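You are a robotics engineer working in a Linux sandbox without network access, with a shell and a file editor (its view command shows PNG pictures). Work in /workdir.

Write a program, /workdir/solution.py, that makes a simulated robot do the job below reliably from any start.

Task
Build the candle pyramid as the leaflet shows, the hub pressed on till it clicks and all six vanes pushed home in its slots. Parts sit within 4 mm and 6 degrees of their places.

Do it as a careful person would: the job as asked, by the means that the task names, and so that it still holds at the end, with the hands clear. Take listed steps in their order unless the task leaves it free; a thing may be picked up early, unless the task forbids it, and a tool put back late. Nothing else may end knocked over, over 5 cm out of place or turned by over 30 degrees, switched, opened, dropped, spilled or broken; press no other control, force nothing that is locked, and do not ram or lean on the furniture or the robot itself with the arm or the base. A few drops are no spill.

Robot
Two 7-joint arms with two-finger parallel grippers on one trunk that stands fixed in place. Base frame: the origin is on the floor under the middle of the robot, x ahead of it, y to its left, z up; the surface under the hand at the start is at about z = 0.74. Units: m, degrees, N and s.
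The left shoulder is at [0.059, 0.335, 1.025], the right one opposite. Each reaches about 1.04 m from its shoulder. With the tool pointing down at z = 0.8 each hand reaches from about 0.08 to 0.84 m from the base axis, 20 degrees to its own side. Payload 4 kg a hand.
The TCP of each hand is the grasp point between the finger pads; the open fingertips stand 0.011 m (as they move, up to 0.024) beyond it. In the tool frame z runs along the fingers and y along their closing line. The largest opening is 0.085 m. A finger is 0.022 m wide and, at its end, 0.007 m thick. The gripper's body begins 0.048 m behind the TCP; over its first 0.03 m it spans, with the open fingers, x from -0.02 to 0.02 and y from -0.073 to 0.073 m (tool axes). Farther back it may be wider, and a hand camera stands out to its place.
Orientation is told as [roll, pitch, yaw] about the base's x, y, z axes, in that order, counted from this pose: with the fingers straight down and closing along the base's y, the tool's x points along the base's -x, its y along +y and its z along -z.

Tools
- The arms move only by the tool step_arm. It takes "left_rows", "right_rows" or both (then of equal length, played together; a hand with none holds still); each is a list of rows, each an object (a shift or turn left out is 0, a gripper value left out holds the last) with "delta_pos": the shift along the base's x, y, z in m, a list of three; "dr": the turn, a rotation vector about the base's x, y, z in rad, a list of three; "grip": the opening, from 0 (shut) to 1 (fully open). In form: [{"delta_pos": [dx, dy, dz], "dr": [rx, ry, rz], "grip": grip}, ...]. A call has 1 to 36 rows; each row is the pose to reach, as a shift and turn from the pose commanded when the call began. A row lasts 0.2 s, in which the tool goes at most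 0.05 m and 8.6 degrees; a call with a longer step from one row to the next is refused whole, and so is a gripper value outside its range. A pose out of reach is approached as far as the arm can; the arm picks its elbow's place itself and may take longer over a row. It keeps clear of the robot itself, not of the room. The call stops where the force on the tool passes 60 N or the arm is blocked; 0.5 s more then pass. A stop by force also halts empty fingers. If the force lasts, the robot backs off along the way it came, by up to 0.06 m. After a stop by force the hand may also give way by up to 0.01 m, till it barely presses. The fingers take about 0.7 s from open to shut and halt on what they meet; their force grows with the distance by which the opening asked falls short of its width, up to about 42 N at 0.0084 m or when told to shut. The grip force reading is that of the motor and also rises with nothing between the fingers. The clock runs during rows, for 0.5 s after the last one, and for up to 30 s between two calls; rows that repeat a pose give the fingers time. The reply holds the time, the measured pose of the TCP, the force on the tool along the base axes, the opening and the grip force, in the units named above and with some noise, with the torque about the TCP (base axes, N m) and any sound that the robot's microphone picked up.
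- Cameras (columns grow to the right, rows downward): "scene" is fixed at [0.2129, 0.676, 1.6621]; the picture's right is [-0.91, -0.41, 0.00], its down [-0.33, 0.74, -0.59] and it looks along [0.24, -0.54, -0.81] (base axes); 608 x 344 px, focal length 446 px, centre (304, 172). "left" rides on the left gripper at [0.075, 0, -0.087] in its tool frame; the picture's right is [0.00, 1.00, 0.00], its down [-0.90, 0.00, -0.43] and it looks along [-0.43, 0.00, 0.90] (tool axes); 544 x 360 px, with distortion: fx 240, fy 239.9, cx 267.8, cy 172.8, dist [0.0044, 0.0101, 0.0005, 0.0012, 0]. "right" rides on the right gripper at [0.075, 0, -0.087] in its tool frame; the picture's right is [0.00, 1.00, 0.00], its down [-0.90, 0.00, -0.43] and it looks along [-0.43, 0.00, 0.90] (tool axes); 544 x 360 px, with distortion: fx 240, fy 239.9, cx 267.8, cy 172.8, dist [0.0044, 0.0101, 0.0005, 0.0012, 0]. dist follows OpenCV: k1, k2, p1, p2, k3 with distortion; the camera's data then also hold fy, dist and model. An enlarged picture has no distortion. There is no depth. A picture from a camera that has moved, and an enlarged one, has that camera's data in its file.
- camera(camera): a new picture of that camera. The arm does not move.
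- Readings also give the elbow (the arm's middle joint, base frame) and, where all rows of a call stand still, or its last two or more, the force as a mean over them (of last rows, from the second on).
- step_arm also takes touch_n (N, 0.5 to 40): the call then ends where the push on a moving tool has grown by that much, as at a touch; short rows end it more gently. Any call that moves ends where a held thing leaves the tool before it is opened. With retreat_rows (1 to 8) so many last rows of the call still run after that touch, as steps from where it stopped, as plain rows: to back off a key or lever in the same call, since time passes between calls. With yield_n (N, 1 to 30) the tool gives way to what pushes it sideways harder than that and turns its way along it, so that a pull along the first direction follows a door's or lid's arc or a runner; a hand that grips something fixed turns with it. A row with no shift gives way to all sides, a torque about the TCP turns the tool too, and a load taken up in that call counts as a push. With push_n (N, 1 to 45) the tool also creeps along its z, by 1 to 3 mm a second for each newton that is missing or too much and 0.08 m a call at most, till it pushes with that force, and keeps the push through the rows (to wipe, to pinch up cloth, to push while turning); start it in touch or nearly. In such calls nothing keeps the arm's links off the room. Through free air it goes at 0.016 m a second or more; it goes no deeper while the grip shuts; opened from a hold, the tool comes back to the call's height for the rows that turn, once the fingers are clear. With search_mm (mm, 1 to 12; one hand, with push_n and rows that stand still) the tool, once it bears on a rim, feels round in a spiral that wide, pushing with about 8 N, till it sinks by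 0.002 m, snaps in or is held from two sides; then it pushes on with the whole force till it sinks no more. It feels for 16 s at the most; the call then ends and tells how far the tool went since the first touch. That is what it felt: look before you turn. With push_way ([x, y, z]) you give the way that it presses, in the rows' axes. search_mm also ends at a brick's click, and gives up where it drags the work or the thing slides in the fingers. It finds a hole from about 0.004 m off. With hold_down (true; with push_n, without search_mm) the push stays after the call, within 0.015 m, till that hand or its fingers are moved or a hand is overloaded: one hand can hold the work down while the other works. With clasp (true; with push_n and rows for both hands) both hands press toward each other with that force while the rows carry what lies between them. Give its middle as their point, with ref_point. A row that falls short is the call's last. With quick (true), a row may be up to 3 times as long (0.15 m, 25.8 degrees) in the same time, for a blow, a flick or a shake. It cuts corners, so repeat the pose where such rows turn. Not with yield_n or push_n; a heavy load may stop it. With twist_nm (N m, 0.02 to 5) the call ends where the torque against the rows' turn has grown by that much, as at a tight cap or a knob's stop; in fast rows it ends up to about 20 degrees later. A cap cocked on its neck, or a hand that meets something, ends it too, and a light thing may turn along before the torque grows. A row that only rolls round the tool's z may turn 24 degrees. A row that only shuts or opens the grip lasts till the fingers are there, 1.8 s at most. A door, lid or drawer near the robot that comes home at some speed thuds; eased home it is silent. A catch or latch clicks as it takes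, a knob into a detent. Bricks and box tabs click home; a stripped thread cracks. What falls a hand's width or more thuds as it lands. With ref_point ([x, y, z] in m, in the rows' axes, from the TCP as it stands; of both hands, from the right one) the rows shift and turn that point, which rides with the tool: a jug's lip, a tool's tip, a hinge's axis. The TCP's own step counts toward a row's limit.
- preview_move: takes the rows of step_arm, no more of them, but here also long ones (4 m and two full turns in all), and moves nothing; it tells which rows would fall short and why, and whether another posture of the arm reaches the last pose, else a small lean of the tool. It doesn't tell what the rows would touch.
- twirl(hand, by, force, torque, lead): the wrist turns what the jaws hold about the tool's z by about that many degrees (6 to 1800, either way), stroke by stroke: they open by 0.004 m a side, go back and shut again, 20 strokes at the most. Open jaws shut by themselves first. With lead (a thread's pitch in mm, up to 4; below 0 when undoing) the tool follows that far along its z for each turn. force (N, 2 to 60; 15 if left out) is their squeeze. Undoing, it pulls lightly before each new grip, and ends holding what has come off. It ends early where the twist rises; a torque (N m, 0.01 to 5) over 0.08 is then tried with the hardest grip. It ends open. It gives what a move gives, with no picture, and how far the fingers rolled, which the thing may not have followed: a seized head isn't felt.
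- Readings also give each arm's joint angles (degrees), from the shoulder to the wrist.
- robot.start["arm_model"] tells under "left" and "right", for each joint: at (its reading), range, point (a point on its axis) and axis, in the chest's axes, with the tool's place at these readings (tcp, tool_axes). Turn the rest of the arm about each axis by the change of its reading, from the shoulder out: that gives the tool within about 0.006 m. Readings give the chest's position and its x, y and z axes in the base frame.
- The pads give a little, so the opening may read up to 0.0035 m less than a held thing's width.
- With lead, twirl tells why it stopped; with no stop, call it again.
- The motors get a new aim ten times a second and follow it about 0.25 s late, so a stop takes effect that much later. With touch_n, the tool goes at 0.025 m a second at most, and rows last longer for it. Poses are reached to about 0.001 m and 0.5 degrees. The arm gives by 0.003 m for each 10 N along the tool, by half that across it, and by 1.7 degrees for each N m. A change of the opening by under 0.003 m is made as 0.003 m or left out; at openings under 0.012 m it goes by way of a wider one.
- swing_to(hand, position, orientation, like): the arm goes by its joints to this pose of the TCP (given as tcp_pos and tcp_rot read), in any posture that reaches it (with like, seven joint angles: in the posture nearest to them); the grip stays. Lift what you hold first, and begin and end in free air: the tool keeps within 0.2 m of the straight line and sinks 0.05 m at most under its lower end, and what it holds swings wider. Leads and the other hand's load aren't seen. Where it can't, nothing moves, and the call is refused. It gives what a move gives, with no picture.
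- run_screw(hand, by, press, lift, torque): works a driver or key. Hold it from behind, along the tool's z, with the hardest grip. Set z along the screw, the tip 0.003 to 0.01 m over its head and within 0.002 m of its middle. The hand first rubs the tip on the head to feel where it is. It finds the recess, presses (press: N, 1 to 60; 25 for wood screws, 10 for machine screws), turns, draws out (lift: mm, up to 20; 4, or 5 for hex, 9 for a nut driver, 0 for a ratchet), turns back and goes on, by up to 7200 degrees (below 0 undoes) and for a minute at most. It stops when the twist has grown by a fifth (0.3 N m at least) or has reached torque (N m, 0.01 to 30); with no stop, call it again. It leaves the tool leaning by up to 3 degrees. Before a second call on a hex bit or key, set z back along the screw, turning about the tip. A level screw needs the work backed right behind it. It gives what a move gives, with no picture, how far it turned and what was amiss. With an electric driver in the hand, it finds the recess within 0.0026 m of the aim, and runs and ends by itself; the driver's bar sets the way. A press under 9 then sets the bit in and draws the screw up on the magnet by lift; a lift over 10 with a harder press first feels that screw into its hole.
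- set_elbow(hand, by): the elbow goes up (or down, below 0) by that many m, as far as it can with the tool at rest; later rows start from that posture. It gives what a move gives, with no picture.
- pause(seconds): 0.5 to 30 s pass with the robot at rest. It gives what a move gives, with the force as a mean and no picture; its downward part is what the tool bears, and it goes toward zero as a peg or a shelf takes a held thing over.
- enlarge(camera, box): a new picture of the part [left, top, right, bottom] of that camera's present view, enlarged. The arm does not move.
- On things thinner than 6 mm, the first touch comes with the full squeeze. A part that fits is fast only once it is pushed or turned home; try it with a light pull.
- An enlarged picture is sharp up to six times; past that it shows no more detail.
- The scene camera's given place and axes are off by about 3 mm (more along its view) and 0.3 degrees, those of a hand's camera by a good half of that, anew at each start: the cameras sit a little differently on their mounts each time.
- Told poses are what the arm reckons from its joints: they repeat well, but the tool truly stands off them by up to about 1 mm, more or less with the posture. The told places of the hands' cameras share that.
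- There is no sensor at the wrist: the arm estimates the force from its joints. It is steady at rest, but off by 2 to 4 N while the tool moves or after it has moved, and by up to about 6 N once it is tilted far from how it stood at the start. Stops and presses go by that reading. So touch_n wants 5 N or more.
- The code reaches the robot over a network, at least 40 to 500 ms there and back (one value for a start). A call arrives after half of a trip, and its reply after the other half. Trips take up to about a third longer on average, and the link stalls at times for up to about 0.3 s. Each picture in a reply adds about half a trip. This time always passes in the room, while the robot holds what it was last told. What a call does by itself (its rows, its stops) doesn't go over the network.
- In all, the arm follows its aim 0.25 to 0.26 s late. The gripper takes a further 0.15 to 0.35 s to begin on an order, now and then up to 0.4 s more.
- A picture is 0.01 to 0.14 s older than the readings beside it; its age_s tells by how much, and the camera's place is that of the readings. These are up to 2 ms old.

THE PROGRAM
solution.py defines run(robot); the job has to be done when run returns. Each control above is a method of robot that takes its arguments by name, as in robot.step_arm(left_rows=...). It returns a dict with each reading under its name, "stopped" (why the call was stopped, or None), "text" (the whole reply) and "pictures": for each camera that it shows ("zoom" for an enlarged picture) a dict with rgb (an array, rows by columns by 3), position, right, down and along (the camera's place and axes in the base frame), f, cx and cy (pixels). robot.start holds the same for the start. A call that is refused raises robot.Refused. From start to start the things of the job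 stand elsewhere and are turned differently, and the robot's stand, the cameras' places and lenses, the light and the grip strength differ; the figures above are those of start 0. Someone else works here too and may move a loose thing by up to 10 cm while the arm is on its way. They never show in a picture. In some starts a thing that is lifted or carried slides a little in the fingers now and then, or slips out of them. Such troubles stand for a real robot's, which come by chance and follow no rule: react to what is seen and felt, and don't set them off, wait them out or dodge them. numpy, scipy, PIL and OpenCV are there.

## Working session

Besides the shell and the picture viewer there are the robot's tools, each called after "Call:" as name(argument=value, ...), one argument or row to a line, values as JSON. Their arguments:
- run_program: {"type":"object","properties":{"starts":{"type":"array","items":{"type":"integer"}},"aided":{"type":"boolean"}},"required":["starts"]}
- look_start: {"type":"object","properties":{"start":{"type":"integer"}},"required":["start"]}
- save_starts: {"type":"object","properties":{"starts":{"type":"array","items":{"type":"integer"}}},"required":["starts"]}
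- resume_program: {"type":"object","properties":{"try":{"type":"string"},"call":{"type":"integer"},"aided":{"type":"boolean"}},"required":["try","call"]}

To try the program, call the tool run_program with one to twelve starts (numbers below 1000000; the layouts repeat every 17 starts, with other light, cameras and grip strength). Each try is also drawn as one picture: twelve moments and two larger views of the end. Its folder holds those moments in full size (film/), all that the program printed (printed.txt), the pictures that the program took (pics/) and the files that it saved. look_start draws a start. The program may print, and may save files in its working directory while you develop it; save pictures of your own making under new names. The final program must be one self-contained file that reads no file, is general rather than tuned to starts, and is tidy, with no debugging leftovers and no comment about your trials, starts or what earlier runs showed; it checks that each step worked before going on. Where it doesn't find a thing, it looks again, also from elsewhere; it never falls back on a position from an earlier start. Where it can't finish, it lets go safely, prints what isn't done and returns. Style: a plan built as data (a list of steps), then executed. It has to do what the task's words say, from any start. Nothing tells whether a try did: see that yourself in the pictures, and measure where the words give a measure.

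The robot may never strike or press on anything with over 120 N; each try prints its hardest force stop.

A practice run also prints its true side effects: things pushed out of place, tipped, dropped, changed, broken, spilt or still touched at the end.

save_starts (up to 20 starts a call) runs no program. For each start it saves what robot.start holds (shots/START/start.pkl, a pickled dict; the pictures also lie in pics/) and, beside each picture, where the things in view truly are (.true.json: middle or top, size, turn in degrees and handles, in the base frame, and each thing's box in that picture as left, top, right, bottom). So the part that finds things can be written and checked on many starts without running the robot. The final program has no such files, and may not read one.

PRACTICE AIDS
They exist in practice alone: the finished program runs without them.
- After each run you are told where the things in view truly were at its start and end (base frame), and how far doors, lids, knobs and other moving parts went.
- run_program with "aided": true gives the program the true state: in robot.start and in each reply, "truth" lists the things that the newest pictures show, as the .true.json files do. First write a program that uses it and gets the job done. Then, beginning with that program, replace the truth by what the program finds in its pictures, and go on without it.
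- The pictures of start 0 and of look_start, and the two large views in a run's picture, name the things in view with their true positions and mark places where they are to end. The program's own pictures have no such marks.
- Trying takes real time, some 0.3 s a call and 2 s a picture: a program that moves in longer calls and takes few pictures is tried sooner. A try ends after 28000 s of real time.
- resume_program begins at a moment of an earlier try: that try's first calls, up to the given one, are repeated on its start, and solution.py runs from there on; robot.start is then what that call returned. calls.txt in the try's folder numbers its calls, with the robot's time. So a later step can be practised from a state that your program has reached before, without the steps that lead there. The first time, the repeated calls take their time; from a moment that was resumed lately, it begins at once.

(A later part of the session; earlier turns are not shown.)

Call:
run_program(
  starts=[150,151,152,153,154,155,156,157,158,159,160,161],
)

```text
start 150: the program ran to its end; ended at 1333 s after 871 calls; force stops 0; side effects: none; picture: runs/055_start150/film.png
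truly, at the start (base frame, m): pyramid base middle [0.52, -0.029, 0.758], turned 4.0 degrees; pyramid turntable middle [0.592, 0.404, 0.844], turned 26.0 degrees; skep figure middle [0.514, 0.275, 0.778], turned -92.0 degrees; apple tree figure middle [0.248, 0.232, 0.773], turned -14.0 degrees; turned post middle [0.414, 0.405, 0.844], turned -92.0 degrees; beeswax candle middle [0.33, 0.408, 0.79], turned -92.0 degrees; turned post middle [0.412, 0.341, 0.844], turned -92.0 degrees; beeswax candle middle [0.327, 0.344, 0.79], turned -92.0 degrees; turned post middle [0.409, 0.277, 0.844], turned -92.0 degrees; beeswax candle middle [0.325, 0.28, 0.79], turned -92.0 degrees; turned post middle [0.407, 0.213, 0.844], turned -92.0 degrees; beeswax candle middle [0.322, 0.216, 0.79], turned -92.0 degrees; pyramid cross middle [0.488, -0.358, 0.77], turned -87.0 degrees; pyramid vane middle [0.384, -0.262, 0.771], turned -87.0 degrees; pyramid vane middle [0.391, -0.387, 0.771], turned -87.0 degrees; pyramid vane middle [0.337, -0.265, 0.771], turned -87.0 degrees
truly, at the end (base frame, m): pyramid base middle [0.521, -0.029, 0.758], turned 4.0 degrees; pyramid turntable middle [0.521, -0.029, 0.862], turned 4.0 degrees; skep figure middle [0.551, -0.027, 0.805], turned -103.0 degrees; apple tree figure middle [0.491, -0.031, 0.816], turned -145.0 degrees; turned post middle [0.526, -0.097, 0.845], turned -86.0 degrees; beeswax candle middle [0.58, 0.038, 0.793], turned -40.0 degrees; turned post middle [0.454, -0.034, 0.845], turned -56.0 degrees; beeswax candle middle [0.455, 0.029, 0.793], turned 19.0 degrees; turned post middle [0.517, 0.039, 0.845], turned -86.0 degrees; beeswax candle middle [0.463, -0.096, 0.793], turned -116.0 degrees; turned post middle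 [0.59, -0.024, 0.845], turned -56.0 degrees; beeswax candle middle [0.588, -0.088, 0.793], turned -86.0 degrees; pyramid cross middle [0.522, -0.029, 0.926], turned -86.0 degrees; pyramid vane middle [0.483, 0.026, 0.961], turned 124.0 degrees; pyramid vane middle [0.455, -0.034, 0.961], turned -176.0 degrees; pyramid vane middle [0.559, -0.084, 0.961], turned -56.0 degrees

start 151: the program ran to its end; ended at 1446 s after 953 calls; force stops 0; side effects: none; picture: runs/055_start151/film.png
truly, at the start (base frame, m): pyramid base middle [0.544, 0.031, 0.758], turned -87.0 degrees; pyramid turntable middle [0.683, 0.423, 0.844], turned -91.0 degrees; skep figure middle [0.357, 0.044, 0.762], turned -148.0 degrees; apple tree figure middle [0.36, 0.105, 0.773], turned -12.0 degrees; turned post middle [0.495, 0.45, 0.844], turned -103.0 degrees; beeswax candle middle [0.413, 0.47, 0.79], turned -103.0 degrees; turned post middle [0.481, 0.388, 0.844], turned -103.0 degrees; beeswax candle middle [0.398, 0.407, 0.79], turned -103.0 degrees; turned post middle [0.466, 0.326, 0.844], turned -103.0 degrees; beeswax candle middle [0.383, 0.345, 0.79], turned -103.0 degrees; turned post middle [0.451, 0.263, 0.844], turned -103.0 degrees; beeswax candle middle [0.368, 0.283, 0.79], turned -103.0 degrees; pyramid cross middle [0.559, -0.301, 0.77], turned -81.0 degrees; pyramid vane middle [0.446, -0.216, 0.771], turned -81.0 degrees; pyramid vane middle [0.466, -0.339, 0.771], turned -81.0 degrees; pyramid vane middle [0.4, -0.223, 0.771], turned -81.0 degrees
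truly, at the end (base frame, m): pyramid base middle [0.546, 0.031, 0.758], turned -87.0 degrees; pyramid turntable middle [0.546, 0.031, 0.862], turned -84.0 degrees; skep figure middle [0.549, 0.001, 0.805], turned -166.0 degrees; apple tree figure middle [0.543, 0.061, 0.815], turned 37.0 degrees; turned post middle [0.614, 0.035, 0.845], turned -132.0 degrees; beeswax candle middle [0.605, 0.098, 0.793], turned -57.0 degrees; turned post middle [0.55, -0.037, 0.845], turned -147.0 degrees; beeswax candle middle [0.487, -0.037, 0.793], turned 109.0 degrees; turned post middle [0.542, 0.098, 0.845], turned -146.0 degrees; beeswax candle middle [0.479, 0.09, 0.793], turned 4.0 degrees; turned post middle [0.478, 0.026, 0.845], turned -41.0 degrees; beeswax candle middle [0.613, -0.028, 0.793], turned -101.0 degrees; pyramid cross middle [0.546, 0.03, 0.926], turned -86.0 degrees; pyramid vane middle [0.492, -0.007, 0.961], turned -145.0 degrees; pyramid vane middle [0.552, -0.036, 0.961], turned -85.0 degrees; pyramid vane middle [0.541, 0.097, 0.961], turned 95.0 degrees

start 152: the program ran to its end; ended at 1711 s after 1047 calls; force stops 0; side effects: none; picture: runs/055_start152/film.png
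truly, at the start (base frame, m): pyramid base middle [0.561, 0.065, 0.758], turned 4.0 degrees; pyramid turntable middle [0.559, 0.443, 0.861], turned -84.0 degrees; skep figure middle [0.646, 0.406, 0.762], turned 60.0 degrees; apple tree figure middle [0.498, 0.526, 0.773], turned 54.0 degrees; turned post middle [0.451, 0.464, 0.844], turned -84.0 degrees; beeswax candle middle [0.367, 0.456, 0.79], turned -84.0 degrees; turned post middle [0.458, 0.4, 0.844], turned -84.0 degrees; beeswax candle middle [0.373, 0.392, 0.79], turned -84.0 degrees; turned post middle [0.464, 0.337, 0.844], turned -84.0 degrees; beeswax candle middle [0.379, 0.328, 0.79], turned -84.0 degrees; turned post middle [0.47, 0.273, 0.844], turned -84.0 degrees; beeswax candle middle [0.386, 0.265, 0.79], turned -84.0 degrees; pyramid cross middle [0.536, -0.312, 0.77], turned -103.0 degrees; pyramid vane middle [0.463, -0.19, 0.771], turned -103.0 degrees; pyramid vane middle [0.435, -0.312, 0.771], turned -103.0 degrees; pyramid vane middle [0.418, -0.18, 0.771], turned -103.0 degrees
truly, at the end (base frame, m): pyramid base middle [0.564, 0.066, 0.758], turned 4.0 degrees; pyramid turntable middle [0.563, 0.065, 0.862], turned 7.0 degrees; skep figure middle [0.593, 0.068, 0.805], turned -112.0 degrees; apple tree figure middle [0.533, 0.062, 0.815], turned 94.0 degrees; turned post middle [0.568, -0.002, 0.845], turned -146.0 degrees; beeswax candle middle [0.623, 0.132, 0.793], turned -42.0 degrees; turned post middle [0.496, 0.061, 0.845], turned -42.0 degrees; beeswax candle middle [0.497, 0.124, 0.793], turned 18.0 degrees; turned post middle [0.56, 0.133, 0.845], turned -116.0 degrees; beeswax candle middle [0.505, -0.002, 0.793], turned 123.0 degrees; turned post middle [0.631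, 0.07, 0.845], turned -86.0 degrees; beeswax candle middle [0.631, 0.007, 0.793], turned -56.0 degrees; pyramid cross middle [0.564, 0.065, 0.926], turned -87.0 degrees; pyramid vane middle [0.63, 0.07, 0.961], turned 4.0 degrees; pyramid vane middle [0.6, 0.01, 0.961], turned -56.0 degrees; pyramid vane middle [0.593, 0.125, 0.961], turned 64.0 degrees

start 153: the program ran to its end; ended at 1443 s after 823 calls; force stops 0; side effects: none; picture: runs/055_start153/film.png
truly, at the start (base frame, m): pyramid base middle [0.395, 0.041, 0.758], turned -4.0 degrees; pyramid turntable middle [0.536, 0.46, 0.844], turned 172.0 degrees; skep figure middle [0.509, 0.291, 0.777], turned -65.0 degrees; apple tree figure middle [0.647, 0.342, 0.773], turned -171.0 degrees; turned post middle [0.446, 0.411, 0.844], turned -89.0 degrees; beeswax candle middle [0.361, 0.409, 0.79], turned -89.0 degrees; turned post middle [0.448, 0.347, 0.844], turned -89.0 degrees; beeswax candle middle [0.363, 0.345, 0.79], turned -89.0 degrees; turned post middle [0.449, 0.283, 0.844], turned -89.0 degrees; beeswax candle middle [0.364, 0.281, 0.79], turned -89.0 degrees; turned post middle [0.45, 0.219, 0.844], turned -89.0 degrees; beeswax candle middle [0.365, 0.217, 0.79], turned -89.0 degrees; pyramid cross middle [0.545, -0.286, 0.77], turned -91.0 degrees; pyramid vane middle [0.449, -0.182, 0.771], turned -91.0 degrees; pyramid vane middle [0.446, -0.307, 0.771], turned -91.0 degrees; pyramid vane middle [0.402, -0.181, 0.771], turned -91.0 degrees
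truly, at the end (base frame, m): pyramid base middle [0.396, 0.042, 0.758], turned -4.0 degrees; pyramid turntable middle [0.396, 0.042, 0.862], turned -93.0 degrees; skep figure middle [0.394, 0.012, 0.805], turned -96.0 degrees; apple tree figure middle [0.398, 0.073, 0.815], turned -161.0 degrees; turned post middle [0.401, 0.11, 0.845], turned -120.0 degrees; beeswax candle middle [0.455, -0.025, 0.793], turned -124.0 degrees; turned post middle [0.328, 0.046, 0.845], turned -64.0 degrees; beeswax candle middle [0.329, -0.017, 0.793], turned 102.0 degrees; turned post middle [0.392, -0.026, 0.845], turned -124.0 degrees; beeswax candle middle [0.337, 0.109, 0.793], turned 26.0 degrees; turned post middle [0.464, 0.037, 0.845], turned -34.0 degrees; beeswax candle middle [0.463, 0.101, 0.793], turned -49.0 degrees; pyramid cross middle [0.396, 0.042, 0.926], turned -94.0 degrees; pyramid vane middle [0.455, 0.074, 0.961], turned 28.0 degrees; pyramid vane middle [0.453, 0.007, 0.961], turned -32.0 degrees; pyramid vane middle [0.337, 0.011, 0.961], turned -152.0 degrees

start 154: the program ran to its end; ended at 1415 s after 869 calls; force stops 0; side effects: none; picture: runs/055_start154/film.png
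truly, at the start (base frame, m): pyramid base middle [0.468, 0.0, 0.758], turned 96.0 degrees; pyramid turntable middle [0.466, 0.531, 0.844], turned 72.0 degrees; skep figure middle [0.561, 0.483, 0.762], turned -38.0 degrees; apple tree figure middle [0.636, 0.289, 0.773], turned -114.0 degrees; turned post middle [0.463, 0.435, 0.844], turned -96.0 degrees; beeswax candle middle [0.378, 0.444, 0.79], turned -96.0 degrees; turned post middle [0.456, 0.371, 0.844], turned -96.0 degrees; beeswax candle middle [0.371, 0.38, 0.79], turned -96.0 degrees; turned post middle [0.449, 0.308, 0.844], turned -96.0 degrees; beeswax candle middle [0.365, 0.317, 0.79], turned -96.0 degrees; turned post middle [0.442, 0.244, 0.844], turned -96.0 degrees; beeswax candle middle [0.358, 0.253, 0.79], turned -96.0 degrees; pyramid cross middle [0.472, -0.325, 0.77], turned -81.0 degrees; pyramid vane middle [0.359, -0.24, 0.771], turned -81.0 degrees; pyramid vane middle [0.379, -0.363, 0.771], turned -81.0 degrees; pyramid vane middle [0.313, -0.247, 0.771], turned -81.0 degrees
truly, at the end (base frame, m): pyramid base middle [0.469, 0.001, 0.758], turned 96.0 degrees; pyramid turntable middle [0.469, 0.001, 0.862], turned -85.0 degrees; skep figure middle [0.467, 0.031, 0.805], turned -21.0 degrees; apple tree figure middle [0.471, -0.029, 0.815], turned -69.0 degrees; turned post middle [0.536, 0.008, 0.845], turned -68.0 degrees; beeswax candle middle [0.524, 0.071, 0.793], turned -39.0 degrees; turned post middle [0.477, -0.067, 0.845], turned -158.0 degrees; beeswax candle middle [0.413, -0.069, 0.793], turned 112.0 degrees; turned post middle [0.402, -0.007, 0.845], turned -39.0 degrees; beeswax candle middle [0.399, 0.056, 0.793], turned 51.0 degrees; turned post middle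 [0.462, 0.068, 0.845], turned -68.0 degrees; beeswax candle middle [0.539, -0.055, 0.793], turned -99.0 degrees; pyramid cross middle [0.469, 0.001, 0.925], turned -84.0 degrees; pyramid vane middle [0.462, 0.067, 0.961], turned 96.0 degrees; pyramid vane middle [0.408, 0.028, 0.961], turned 156.0 degrees; pyramid vane middle [0.476, -0.065, 0.961], turned -84.0 degrees

start 155: the program ran to its end; ended at 1711 s after 874 calls; force stops 0; side effects: none; picture: runs/055_start155/film.png
truly, at the start (base frame, m): pyramid base middle [0.527, 0.07, 0.758], turned -88.0 degrees; pyramid turntable middle [0.712, 0.463, 0.838], turned 104.0 degrees; skep figure middle [0.362, 0.06, 0.762], turned 31.0 degrees; apple tree figure middle [0.294, 0.235, 0.773], turned 35.0 degrees; turned post middle [0.5, 0.476, 0.844], turned -85.0 degrees; beeswax candle middle [0.415, 0.468, 0.79], turned -85.0 degrees; turned post middle [0.506, 0.412, 0.844], turned -85.0 degrees; beeswax candle middle [0.421, 0.404, 0.79], turned -85.0 degrees; turned post middle [0.512, 0.349, 0.844], turned -85.0 degrees; beeswax candle middle [0.427, 0.341, 0.79], turned -85.0 degrees; turned post middle [0.518, 0.285, 0.844], turned -85.0 degrees; beeswax candle middle [0.433, 0.277, 0.79], turned -85.0 degrees; pyramid cross middle [0.515, -0.266, 0.77], turned -92.0 degrees; pyramid vane middle [0.421, -0.16, 0.771], turned -92.0 degrees; pyramid vane middle [0.416, -0.285, 0.771], turned -92.0 degrees; pyramid vane middle [0.374, -0.159, 0.771], turned -92.0 degrees
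truly, at the end (base frame, m): pyramid base middle [0.528, 0.07, 0.758], turned -88.0 degrees; pyramid turntable middle [0.528, 0.07, 0.862], turned 93.0 degrees; skep figure middle [0.526, 0.1, 0.805], turned 123.0 degrees; apple tree figure middle [0.529, 0.04, 0.815], turned -12.0 degrees; turned post middle [0.596, 0.072, 0.845], turned -103.0 degrees; beeswax candle middle [0.588, 0.135, 0.793], turned -42.0 degrees; turned post middle [0.526, 0.138, 0.845], turned -117.0 degrees; beeswax candle middle [0.467, 0.004, 0.793], turned 122.0 degrees; turned post middle [0.46, 0.067, 0.845], turned -28.0 degrees; beeswax candle middle [0.463, 0.131, 0.793], turned 32.0 degrees; turned post middle [0.531, 0.002, 0.845], turned -93.0 degrees; beeswax candle middle [0.593, 0.009, 0.793], turned -89.0 degrees; pyramid cross middle [0.528, 0.069, 0.925], turned -88.0 degrees; pyramid vane middle [0.587, 0.039, 0.961], turned -28.0 degrees; pyramid vane middle [0.53, 0.003, 0.961], turned -88.0 degrees; pyramid vane middle [0.525, 0.136, 0.961], turned 92.0 degrees

start 156: the program ran to its end; ended at 2543 s after 1554 calls; force stops 0; side effects: none; picture: runs/055_start156/film.png
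truly, at the start (base frame, m): pyramid base middle [0.495, 0.006, 0.758], turned -77.0 degrees; pyramid turntable middle [0.473, 0.504, 0.844], turned -161.0 degrees; skep figure middle [0.261, 0.115, 0.762], turned -126.0 degrees; apple tree figure middle [0.555, 0.347, 0.767], turned -42.0 degrees; turned post middle [0.419, 0.419, 0.844], turned -94.0 degrees; beeswax candle middle [0.334, 0.425, 0.79], turned -94.0 degrees; turned post middle [0.414, 0.355, 0.844], turned -94.0 degrees; beeswax candle middle [0.329, 0.361, 0.79], turned -94.0 degrees; turned post middle [0.409, 0.291, 0.844], turned -94.0 degrees; beeswax candle middle [0.325, 0.297, 0.79], turned -94.0 degrees; turned post middle [0.405, 0.227, 0.844], turned -94.0 degrees; beeswax candle middle [0.32, 0.233, 0.79], turned -94.0 degrees; pyramid cross middle [0.465, -0.389, 0.77], turned -113.0 degrees; pyramid vane middle [0.415, -0.257, 0.771], turned -113.0 degrees; pyramid vane middle [0.366, -0.373, 0.771], turned -113.0 degrees; pyramid vane middle [0.371, -0.239, 0.771], turned -113.0 degrees
truly, at the end (base frame, m): pyramid base middle [0.498, 0.005, 0.758], turned -77.0 degrees; pyramid turntable middle [0.498, 0.004, 0.862], turned 104.0 degrees; skep figure middle [0.505, -0.024, 0.805], turned -156.0 degrees; apple tree figure middle [0.491, 0.034, 0.815], turned -41.0 degrees; turned post middle [0.565, 0.02, 0.845], turned -77.0 degrees; beeswax candle middle [0.545, 0.08, 0.793], turned -31.0 degrees; turned post middle [0.483, 0.071, 0.845], turned -76.0 degrees; beeswax candle middle [0.452, -0.072, 0.793], turned 133.0 degrees; turned post middle [0.432, -0.011, 0.845], turned -77.0 degrees; beeswax candle middle [0.423, 0.051, 0.793], turned 163.0 degrees; turned post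 middle [0.514, -0.062, 0.845], turned -44.0 degrees; beeswax candle middle [0.575, -0.042, 0.793], turned -62.0 degrees; pyramid cross middle [0.499, 0.005, 0.925], turned -77.0 degrees; pyramid vane middle [0.451, -0.042, 0.961], turned -136.0 degrees; pyramid vane middle [0.515, -0.06, 0.961], turned -76.0 degrees; pyramid vane middle [0.482, 0.069, 0.961], turned 104.0 degrees
Not done: a vane's last millimetres

start 157: the program ran to its end; ended at 1470 s after 889 calls; force stops 0; side effects: none; picture: runs/055_start157/film.png
truly, at the start (base frame, m): pyramid base middle [0.364, -0.021, 0.758], turned 4.0 degrees; pyramid turntable middle [0.527, 0.496, 0.839], turned 178.0 degrees; skep figure middle [0.461, 0.327, 0.777], turned 151.0 degrees; apple tree figure middle [0.578, 0.134, 0.773], turned 6.0 degrees; turned post middle [0.38, 0.407, 0.844], turned -89.0 degrees; beeswax candle middle [0.295, 0.405, 0.79], turned -89.0 degrees; turned post middle [0.381, 0.343, 0.844], turned -89.0 degrees; beeswax candle middle [0.296, 0.341, 0.79], turned -89.0 degrees; turned post middle [0.382, 0.279, 0.844], turned -89.0 degrees; beeswax candle middle [0.297, 0.277, 0.79], turned -89.0 degrees; turned post middle [0.384, 0.215, 0.844], turned -89.0 degrees; beeswax candle middle [0.299, 0.213, 0.79], turned -89.0 degrees; pyramid cross middle [0.546, -0.365, 0.77], turned -93.0 degrees; pyramid vane middle [0.453, -0.258, 0.771], turned -93.0 degrees; pyramid vane middle [0.447, -0.383, 0.771], turned -93.0 degrees; pyramid vane middle [0.407, -0.256, 0.771], turned -93.0 degrees
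truly, at the end (base frame, m): pyramid base middle [0.365, -0.02, 0.758], turned 4.0 degrees; pyramid turntable middle [0.365, -0.02, 0.862], turned 5.0 degrees; skep figure middle [0.336, -0.022, 0.805], turned 78.0 degrees; apple tree figure middle [0.395, -0.018, 0.815], turned -96.0 degrees; turned post middle [0.37, -0.088, 0.845], turned -176.0 degrees; beeswax candle middle [0.307, -0.087, 0.793], turned 109.0 degrees; turned post middle [0.297, -0.024, 0.845], turned -71.0 degrees; beeswax candle middle [0.298, 0.038, 0.793], turned 64.0 degrees; turned post middle [0.36, 0.048, 0.845], turned -72.0 degrees; beeswax candle middle [0.424, 0.046, 0.793], turned -26.0 degrees; turned post middle [0.433, -0.016, 0.845], turned -56.0 degrees; beeswax candle middle [0.432, -0.078, 0.793], turned -56.0 degrees; pyramid cross middle [0.365, -0.021, 0.925], turned -86.0 degrees; pyramid vane middle [0.327, 0.035, 0.961], turned 125.0 degrees; pyramid vane middle [0.299, -0.026, 0.961], turned -175.0 degrees; pyramid vane middle [0.403, -0.075, 0.961], turned -55.0 degrees

start 158: the program ran to its end; ended at 1433 s after 877 calls; force stops 0; side effects: none; picture: runs/055_start158/film.png
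truly, at the start (base frame, m): pyramid base middle [0.403, -0.027, 0.758], turned 180.0 degrees; pyramid turntable middle [0.456, 0.428, 0.844], turned 12.0 degrees; skep figure middle [0.55, 0.136, 0.777], turned -61.0 degrees; apple tree figure middle [0.346, 0.418, 0.773], turned -105.0 degrees; turned post middle [0.419, 0.338, 0.844], turned -91.0 degrees; beeswax candle middle [0.334, 0.34, 0.79], turned -91.0 degrees; turned post middle [0.418, 0.274, 0.844], turned -91.0 degrees; beeswax candle middle [0.333, 0.276, 0.79], turned -91.0 degrees; turned post middle [0.417, 0.21, 0.844], turned -91.0 degrees; beeswax candle middle [0.332, 0.212, 0.79], turned -91.0 degrees; turned post middle [0.416, 0.147, 0.844], turned -91.0 degrees; beeswax candle middle [0.331, 0.148, 0.79], turned -91.0 degrees; pyramid cross middle [0.498, -0.35, 0.77], turned -81.0 degrees; pyramid vane middle [0.385, -0.264, 0.771], turned -81.0 degrees; pyramid vane middle [0.404, -0.388, 0.771], turned -81.0 degrees; pyramid vane middle [0.339, -0.271, 0.771], turned -81.0 degrees
truly, at the end (base frame, m): pyramid base middle [0.404, -0.026, 0.758], turned 180.0 degrees; pyramid turntable middle [0.403, -0.026, 0.862], turned 91.0 degrees; skep figure middle [0.403, -0.056, 0.805], turned 180.0 degrees; apple tree figure middle [0.403, 0.004, 0.815], turned -15.0 degrees; turned post middle [0.336, -0.025, 0.845], turned -90.0 degrees; beeswax candle middle [0.341, -0.089, 0.793], turned 119.0 degrees; turned post middle [0.404, -0.094, 0.845], turned -135.0 degrees; beeswax candle middle [0.341, 0.037, 0.793], turned 74.0 degrees; turned post middle [0.404, 0.042, 0.845], turned -61.0 degrees; beeswax candle middle [0.466, -0.089, 0.793], turned -45.0 degrees; turned post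 middle [0.471, -0.026, 0.845], turned -61.0 degrees; beeswax candle middle [0.467, 0.037, 0.793], turned -30.0 degrees; pyramid cross middle [0.404, -0.026, 0.925], turned -90.0 degrees; pyramid vane middle [0.461, 0.007, 0.961], turned 30.0 degrees; pyramid vane middle [0.461, -0.059, 0.961], turned -30.0 degrees; pyramid vane middle [0.346, -0.06, 0.961], turned -150.0 degrees

start 159: the program ran to its end; ended at 1739 s after 1048 calls; force stops 0; side effects: none; picture: runs/055_start159/film.png
truly, at the start (base frame, m): pyramid base middle [0.529, -0.121, 0.758], turned -99.0 degrees; pyramid turntable middle [0.619, 0.348, 0.844], turned 111.0 degrees; skep figure middle [0.282, 0.125, 0.753], turned 63.0 degrees; apple tree figure middle [0.299, 0.035, 0.773], turned -37.0 degrees; turned post middle [0.428, 0.317, 0.844], turned -85.0 degrees; beeswax candle middle [0.343, 0.31, 0.79], turned -85.0 degrees; turned post middle [0.433, 0.253, 0.844], turned -85.0 degrees; beeswax candle middle [0.349, 0.246, 0.79], turned -85.0 degrees; turned post middle [0.438, 0.189, 0.844], turned -85.0 degrees; beeswax candle middle [0.354, 0.182, 0.79], turned -85.0 degrees; turned post middle [0.444, 0.126, 0.844], turned -85.0 degrees; beeswax candle middle [0.359, 0.119, 0.79], turned -85.0 degrees; pyramid cross middle [0.6, -0.451, 0.77], turned -92.0 degrees; pyramid vane middle [0.506, -0.347, 0.771], turned -92.0 degrees; pyramid vane middle [0.502, -0.471, 0.771], turned -92.0 degrees; pyramid vane middle [0.459, -0.345, 0.771], turned -92.0 degrees
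truly, at the end (base frame, m): pyramid base middle [0.532, -0.121, 0.758], turned -99.0 degrees; pyramid turntable middle [0.532, -0.121, 0.862], turned 81.0 degrees; skep figure middle [0.537, -0.091, 0.805], turned -62.0 degrees; apple tree figure middle [0.527, -0.15, 0.815], turned -69.0 degrees; turned post middle [0.465, -0.109, 0.845], turned -111.0 degrees; beeswax candle middle [0.46, -0.173, 0.793], turned -114.0 degrees; turned post middle [0.521, -0.188, 0.845], turned -84.0 degrees; beeswax candle middle [0.48, -0.048, 0.793], turned 35.0 degrees; turned post middle [0.543, -0.053, 0.845], turned -69.0 degrees; beeswax candle middle [0.584, -0.193, 0.793], turned -84.0 degrees; turned post middle [0.599, -0.132, 0.845], turned -144.0 degrees; beeswax candle middle [0.605, -0.068, 0.793], turned -24.0 degrees; pyramid cross middle [0.532, -0.121, 0.926], turned -99.0 degrees; pyramid vane middle [0.481, -0.078, 0.961], turned 140.0 degrees; pyramid vane middle [0.469, -0.144, 0.961], turned -160.0 degrees; pyramid vane middle [0.584, -0.163, 0.961], turned -40.0 degrees

start 160: the program ran to its end; ended at 1445 s after 827 calls; force stops 0; side effects: none; picture: runs/055_start160/film.png
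truly, at the start (base frame, m): pyramid base middle [0.494, -0.046, 0.758], turned -90.0 degrees; pyramid turntable middle [0.58, 0.416, 0.838], turned -159.0 degrees; skep figure middle [0.387, 0.419, 0.762], turned -13.0 degrees; apple tree figure middle [0.292, 0.091, 0.773], turned 45.0 degrees; turned post middle [0.465, 0.339, 0.844], turned -88.0 degrees; beeswax candle middle [0.38, 0.336, 0.79], turned -88.0 degrees; turned post middle [0.467, 0.275, 0.844], turned -88.0 degrees; beeswax candle middle [0.382, 0.272, 0.79], turned -88.0 degrees; turned post middle [0.469, 0.211, 0.844], turned -88.0 degrees; beeswax candle middle [0.384, 0.208, 0.79], turned -88.0 degrees; turned post middle [0.471, 0.147, 0.844], turned -88.0 degrees; beeswax candle middle [0.386, 0.144, 0.79], turned -88.0 degrees; pyramid cross middle [0.553, -0.369, 0.77], turned -95.0 degrees; pyramid vane middle [0.465, -0.259, 0.771], turned -95.0 degrees; pyramid vane middle [0.454, -0.383, 0.771], turned -95.0 degrees; pyramid vane middle [0.418, -0.255, 0.771], turned -95.0 degrees
truly, at the end (base frame, m): pyramid base middle [0.494, -0.045, 0.758], turned -90.0 degrees; pyramid turntable middle [0.495, -0.046, 0.862], turned -178.0 degrees; skep figure middle [0.525, -0.045, 0.805], turned -62.0 degrees; apple tree figure middle [0.465, -0.046, 0.815], turned -110.0 degrees; turned post middle [0.427, -0.046, 0.845], turned -60.0 degrees; beeswax candle middle [0.432, 0.018, 0.793], turned 30.0 degrees; turned post middle [0.494, 0.023, 0.845], turned -60.0 degrees; beeswax candle middle [0.432, -0.109, 0.793], turned 132.0 degrees; turned post middle [0.495, -0.113, 0.845], turned -59.0 degrees; beeswax candle middle [0.557, 0.018, 0.793], turned -15.0 degrees; turned post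 middle [0.563, -0.045, 0.845], turned -90.0 degrees; beeswax candle middle [0.557, -0.108, 0.793], turned -75.0 degrees; pyramid cross middle [0.495, -0.046, 0.926], turned -90.0 degrees; pyramid vane middle [0.561, -0.045, 0.961], turned 0.0 degrees; pyramid vane middle [0.528, 0.012, 0.961], turned 60.0 degrees; pyramid vane middle [0.462, -0.103, 0.961], turned -120.0 degrees

start 161: the program ran to its end; ended at 829 s after 361 calls; force stops 0; side effects: advent skep on the floor; picture: runs/055_start161/film.png
truly, at the start (base frame, m): pyramid base middle [0.497, 0.001, 0.758], turned -88.0 degrees; pyramid turntable middle [0.659, 0.405, 0.844], turned 149.0 degrees; skep figure middle [0.695, 0.276, 0.753], turned 92.0 degrees; apple tree figure middle [0.6, 0.142, 0.752], turned 144.0 degrees; turned post middle [0.472, 0.387, 0.844], turned -80.0 degrees; beeswax candle middle [0.388, 0.373, 0.79], turned -80.0 degrees; turned post middle [0.483, 0.324, 0.844], turned -80.0 degrees; beeswax candle middle [0.399, 0.31, 0.79], turned -80.0 degrees; turned post middle [0.493, 0.261, 0.844], turned -80.0 degrees; beeswax candle middle [0.41, 0.247, 0.79], turned -80.0 degrees; turned post middle [0.504, 0.198, 0.844], turned -80.0 degrees; beeswax candle middle [0.42, 0.184, 0.79], turned -80.0 degrees; pyramid cross middle [0.581, -0.33, 0.77], turned -73.0 degrees; pyramid vane middle [0.458, -0.261, 0.771], turned -73.0 degrees; pyramid vane middle [0.494, -0.38, 0.771], turned -73.0 degrees; pyramid vane middle [0.413, -0.274, 0.771], turned -73.0 degrees
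truly, at the end (base frame, m): pyramid base middle [0.497, 0.001, 0.758], turned -88.0 degrees; pyramid turntable middle [0.497, 0.001, 0.862], turned 178.0 degrees; skep figure middle [0.255, 0.023, 0.013], turned -56.0 degrees; apple tree figure middle [0.527, 0.0, 0.815], turned -31.0 degrees; turned post middle [0.472, 0.387, 0.844], turned -80.0 degrees; beeswax candle middle [0.388, 0.373, 0.79], turned -80.0 degrees; turned post middle [0.483, 0.324, 0.844], turned -80.0 degrees; beeswax candle middle [0.399, 0.31, 0.79], turned -80.0 degrees; turned post middle [0.493, 0.261, 0.844], turned -80.0 degrees; beeswax candle middle [0.41, 0.247, 0.79], turned -80.0 degrees; turned post middle [0.504, 0.198, 0.844], turned -80.0 degrees; beeswax candle middle [0.42, 0.184, 0.79], turned -80.0 degrees; pyramid cross middle [0.581, -0.33, 0.77], turned -73.0 degrees; pyramid vane middle [0.458, -0.261, 0.771], turned -73.0 degrees; pyramid vane middle [0.494, -0.38, 0.771], turned -73.0 degrees; pyramid vane middle [0.413, -0.274, 0.771], turned -73.0 degrees
Given up: no skep is to be seen.
Not done: 1 x skep, 4 x post, 1 x cross, 4 x candle, 1 x hub, 6 x vane
```

View /workdir/runs/055_start161/film.png

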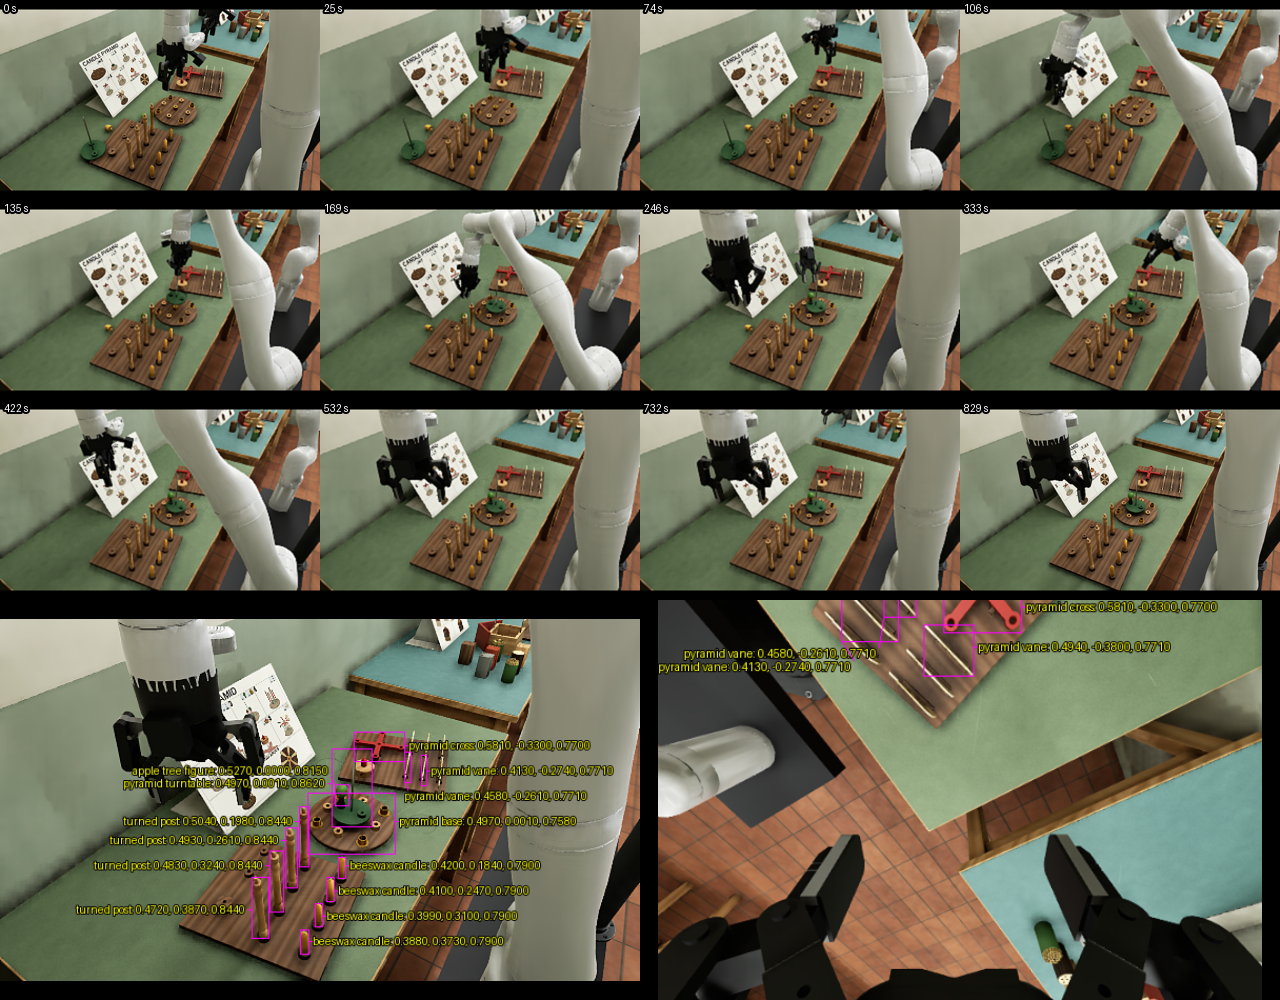

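View /workdir/runs/055_start156/film.png

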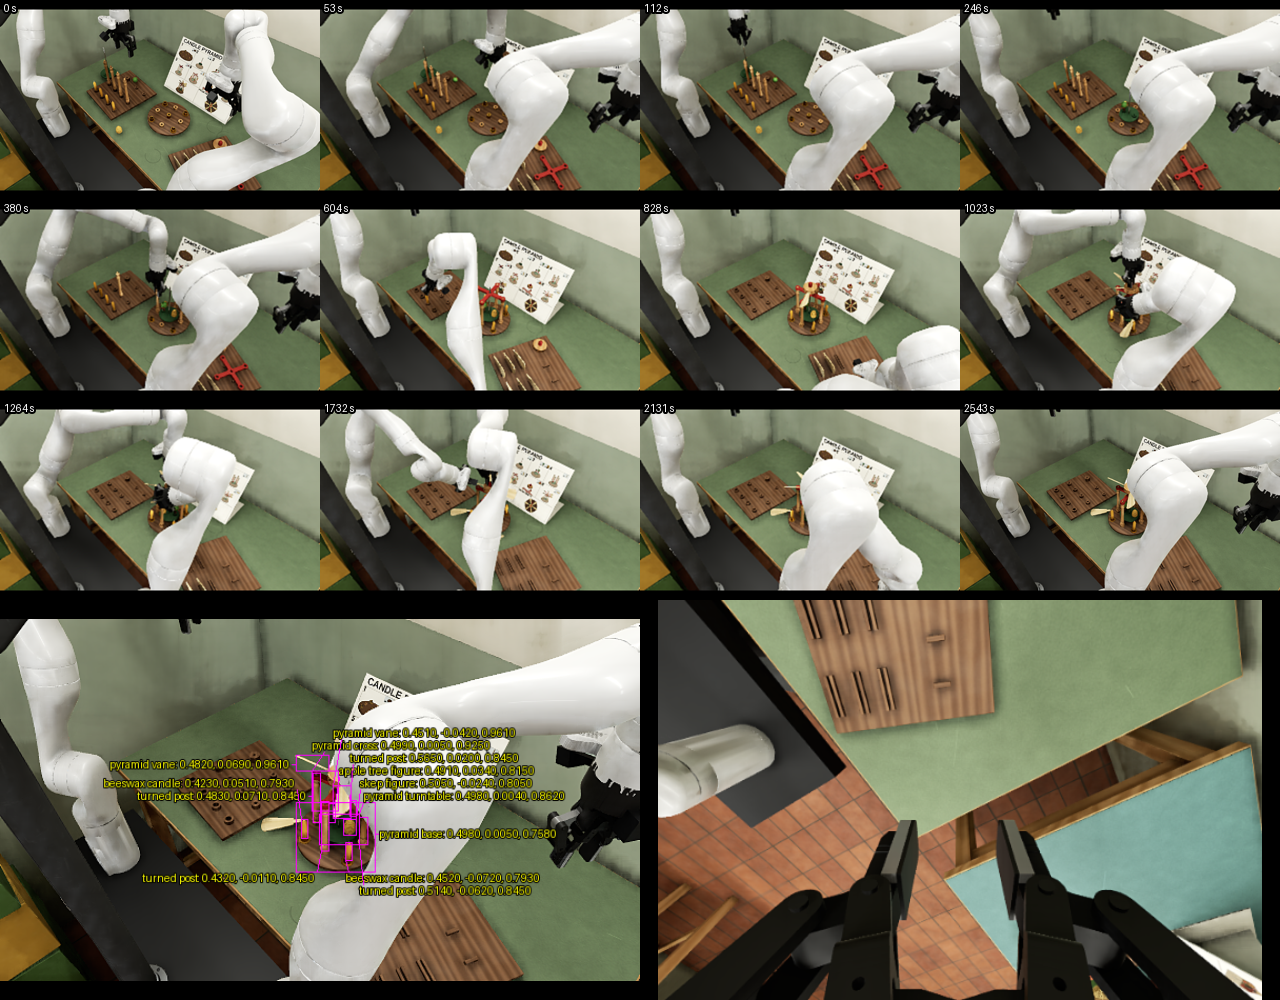

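```bash
cd /workdir; for s in 150 151 152 153 154 155 156 157 158 159 160 161; do echo -n "$s: "; awk '{printf "%s",($4=="enlarge"?"E":$4=="swing_to"?"W":".")}' runs/055_start$s/calls.txt | grep -o "E.E.E.E...E.E.E.E" | wc -l; done; head -3 runs/055_start161/calls.txt | cut -c1-300; awk '{printf "%s",($4=="enlarge"?"E":$4=="swing_to"?"W":".")}' runs/055_start161/calls.txt | fold -w 50 | cat -n; cat dev/zs.py
```

```text
150: 1
151: 1
152: 1
153: 1
154: 1
155: 1
156: 2
157: 2
158: 1
159: 1
160: 1
161: 8
1 1.1 s step_arm
2 5.8 s swing_to
3 7.2 s step_arm
     1	.W.W..E.E.E.E...E.E.E.E..E.E.E.E..E.E.E.E..E.E..E.
     2	.....E.......E.E.E.E..E...E......E...E.E......E..E
     3	.E..E..E.E..E....E........E..E..E..E...E..........
     4	..E.E.E.E...E.E.E.E...E.E.E..E....E.E.E.E...E.E.E.
     5	E...E.E.E.E...E.E.E..E..W..E.E.E.E...E.E.E.E...E.E
     6	.E.E...E.E.E.E...E.E.E.E...E.E.E.E...E.E.E.E.W..E.
     7	E.E..E....E.E.E.E...E.E.E.E...E.E.E.E...E.E.E.E...
     8	E.E.E...E.."""zs.py RUN FROM TO [cols scale]: montage of the enlarged pictures between two calls"""
from ov import *
Z=zooms('/workdir/runs/'+sys.argv[1]); ks=[k for k in Z if int(sys.argv[2])<=k<=int(sys.argv[3])]; cols=int(sys.argv[4]) if len(sys.argv)>4 else 4; sc=float(sys.argv[5]) if len(sys.argv)>5 else .5
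ims=[]
for k in ks:
    im=cv2.resize(np.array(Image.open(Z[k]).convert('RGB')),None,fx=sc,fy=sc,interpolation=cv2.INTER_AREA); cv2.putText(im,str(k),(4,16),0,.55,(255,0,255),2); ims.append(im)
save(ims,'/workdir/pics/m.png',cols); print(ks)
```

```bash
cd /workdir && awk '{printf "%s",($4=="enlarge"?"E":$4=="swing_to"?"W":".")}' runs/055_start156/calls.txt | fold -w 100 | cat -n | tail -11; awk '$1%50==0{printf "%s:%s ",$1,$2}' runs/055_start156/calls.txt; cd dev; python3 zs.py 055_start161 112 152 4 0.55
```

```text
     6	EE.............EE........E.......E.............E..EE....EE....EE..............EE..............EE....
     7	............EE.........W....E......E.EEE.............E..........E.EEE............E..........E.EEE...
     8	......E......E......E..EE....EE......EE......EE.............EE...........EE...............EE.......E
     9	......E..........E.........E..........E..........E..........E..EE....EE....EE....EE....EE...........
    10	.E.E.E.E...E..........E..EE.EE....EE....EE...EE....EE...........EE..............EE.......E.........E
    11	..................E.EE....EE..EE.....EE....EE..EE...EE....EE....EE...EE......EE.............EE......
    12	.........EE.................EE................EE....................EE........E.........E..E.E..E.E.
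    13	.E.E.....E.E.E.E...E.E.E.E.W.E.E..E.....E.........E.E..E.....E..E.E.....E.E.E.....E.E.E.....E.E.E...
    14	.......W.E..E..E..E..E.....E..E.E.....E.E.E.....E.E.E.....E.E.E..........W.E..E..E.....E.E.E...E....
    15	.....E..............E...EE....EE......EE..............EE...............EE.....................EE....
    16	................EE.......W..E.........E..E.E..E..E.W..50:111.7 100:207.6 150:317.0 200:402.2 250:511.3 300:605.1 350:708.6 400:767.2 450:831.1 500:893.1 550:972.1 600:1021.6 650:1105.0 700:1189.0 750:1259.5 800:1320.9 850:1412.8 900:1483.6 950:1556.8 1000:1640.0 1050:1698.6 1100:1745.3 1150:1798.3 1200:1881.0 1250:1984.6 1300:2082.0 1350:2194.2 1400:2297.5 1450:2378.8 1500:2433.7 1550:2533.5 [113, 118, 127, 130, 133, 136, 140]
```

View /workdir/pics/m.png

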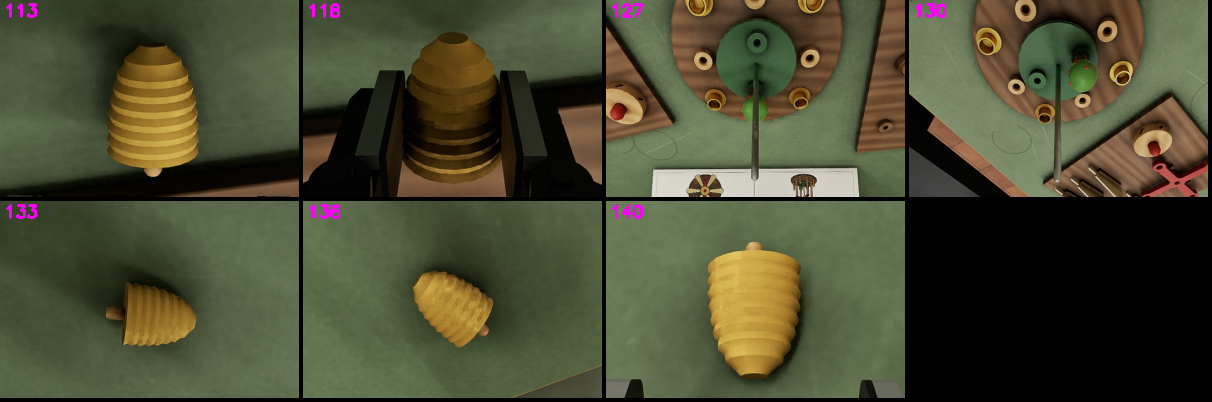

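```bash
cd /workdir && sed -n '138,156p' runs/055_start161/calls.txt | tr '\n' ';'; echo; ls runs/055_start161/ runs/055_start161/film; ls runs/055_start161/pics | grep -E "^(1[345][0-9])" | grep png | tr '\n' ' '; cd dev; python3 zs.py 055_start156 893 1125 8 0.33
```

```text
138 380.0 s step_arm;139 383.8 s step_arm;140 384.2 s enlarge;141 385.9 s step_arm;142 388.6 s step_arm;143 390.7 s step_arm;144 392.7 s step_arm;145 398.6 s step_arm;146 399.6 s step_arm;147 401.1 s step_arm;148 406.2 s step_arm;149 408.9 s step_arm;150 410.4 s step_arm;151 412.2 s step_arm;152 415.0 s step_arm;153 415.4 s enlarge;154 418.2 s step_arm;155 418.5 s enlarge;156 421.6 s step_arm;
runs/055_start161/:
calls.txt
film
film.png
pics
printed.txt
solution.py

runs/055_start161/film:
00_0s.png
01_25s.png
02_74s.png
03_106s.png
04_135s.png
05_169s.png
06_246s.png
07_333s.png
08_422s.png
09_532s.png
10_732s.png
11_829s.png
130_zoom.png 134_zoom.png 137_zoom.png 139_zoom.png 143_zoom.png 148_zoom.png 159_zoom.png [902, 904, 906, 908, 912, 923, 926, 927, 929, 930, 935, 936, 941, 942, 946, 947, 952, 953, 965, 966, 981, 982, 990, 1000, 1019, 1021, 1022, 1027, 1028, 1031, 1032, 1038, 1039, 1044, 1045, 1048, 1049, 1053, 1054, 1059, 1060, 1065, 1066, 1070, 1071, 1078, 1079, 1093, 1094, 1110, 1111]
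```

View /workdir/pics/m.png

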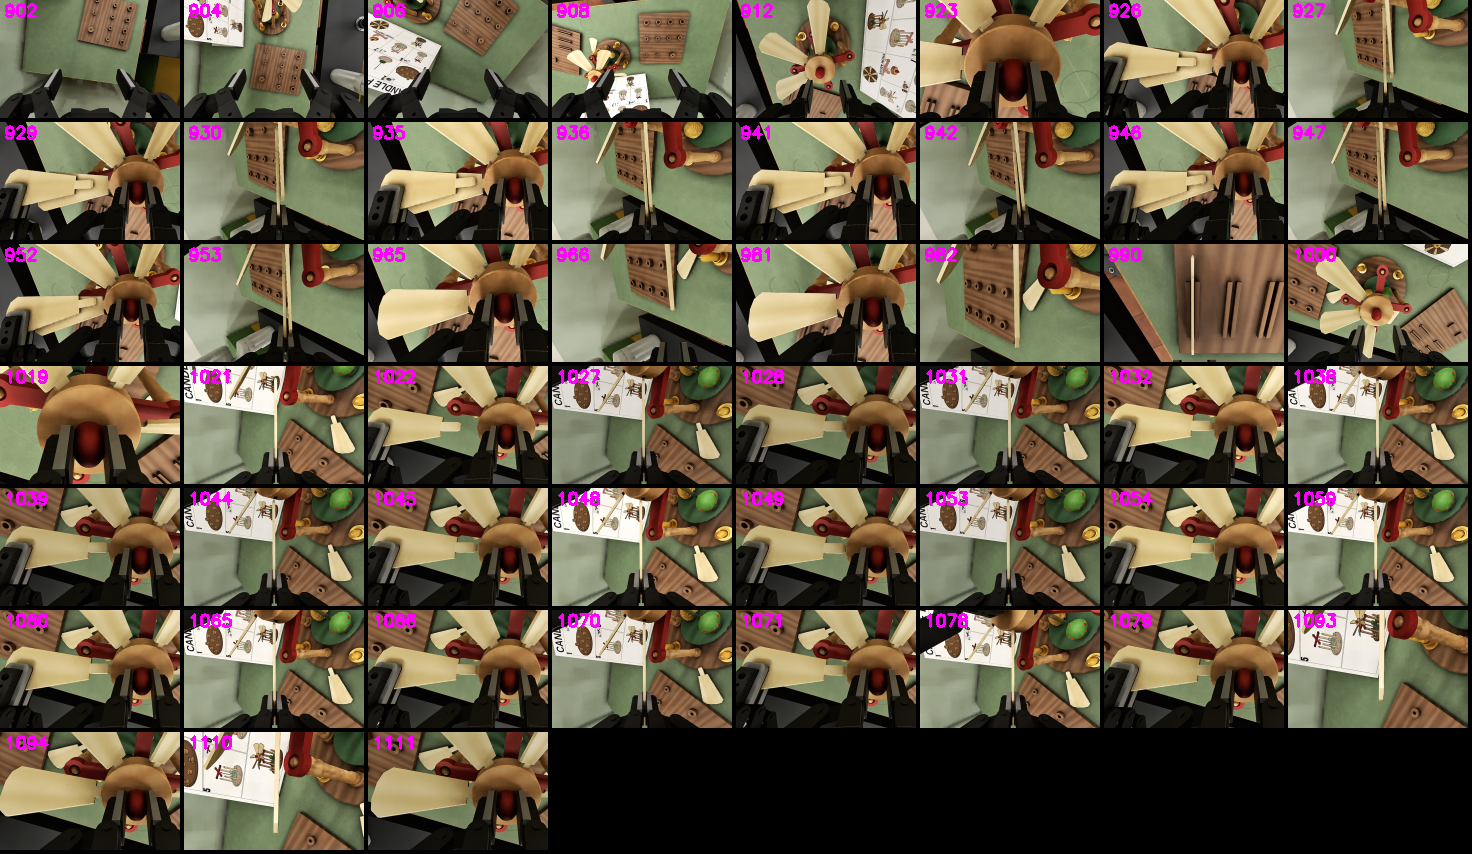

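```bash
cd /workdir/dev; python3 zs.py 055_start156 615 913 8 0.36
```

```text
[629, 636, 638, 639, 640, 654, 665, 667, 668, 669, 682, 693, 695, 696, 697, 707, 714, 721, 724, 725, 730, 731, 738, 739, 746, 747, 761, 762, 774, 775, 791, 792, 800, 807, 818, 828, 839, 850, 861, 864, 865, 870, 871, 876, 877, 882, 883, 888, 889, 902, 904, 906, 908, 912]
```

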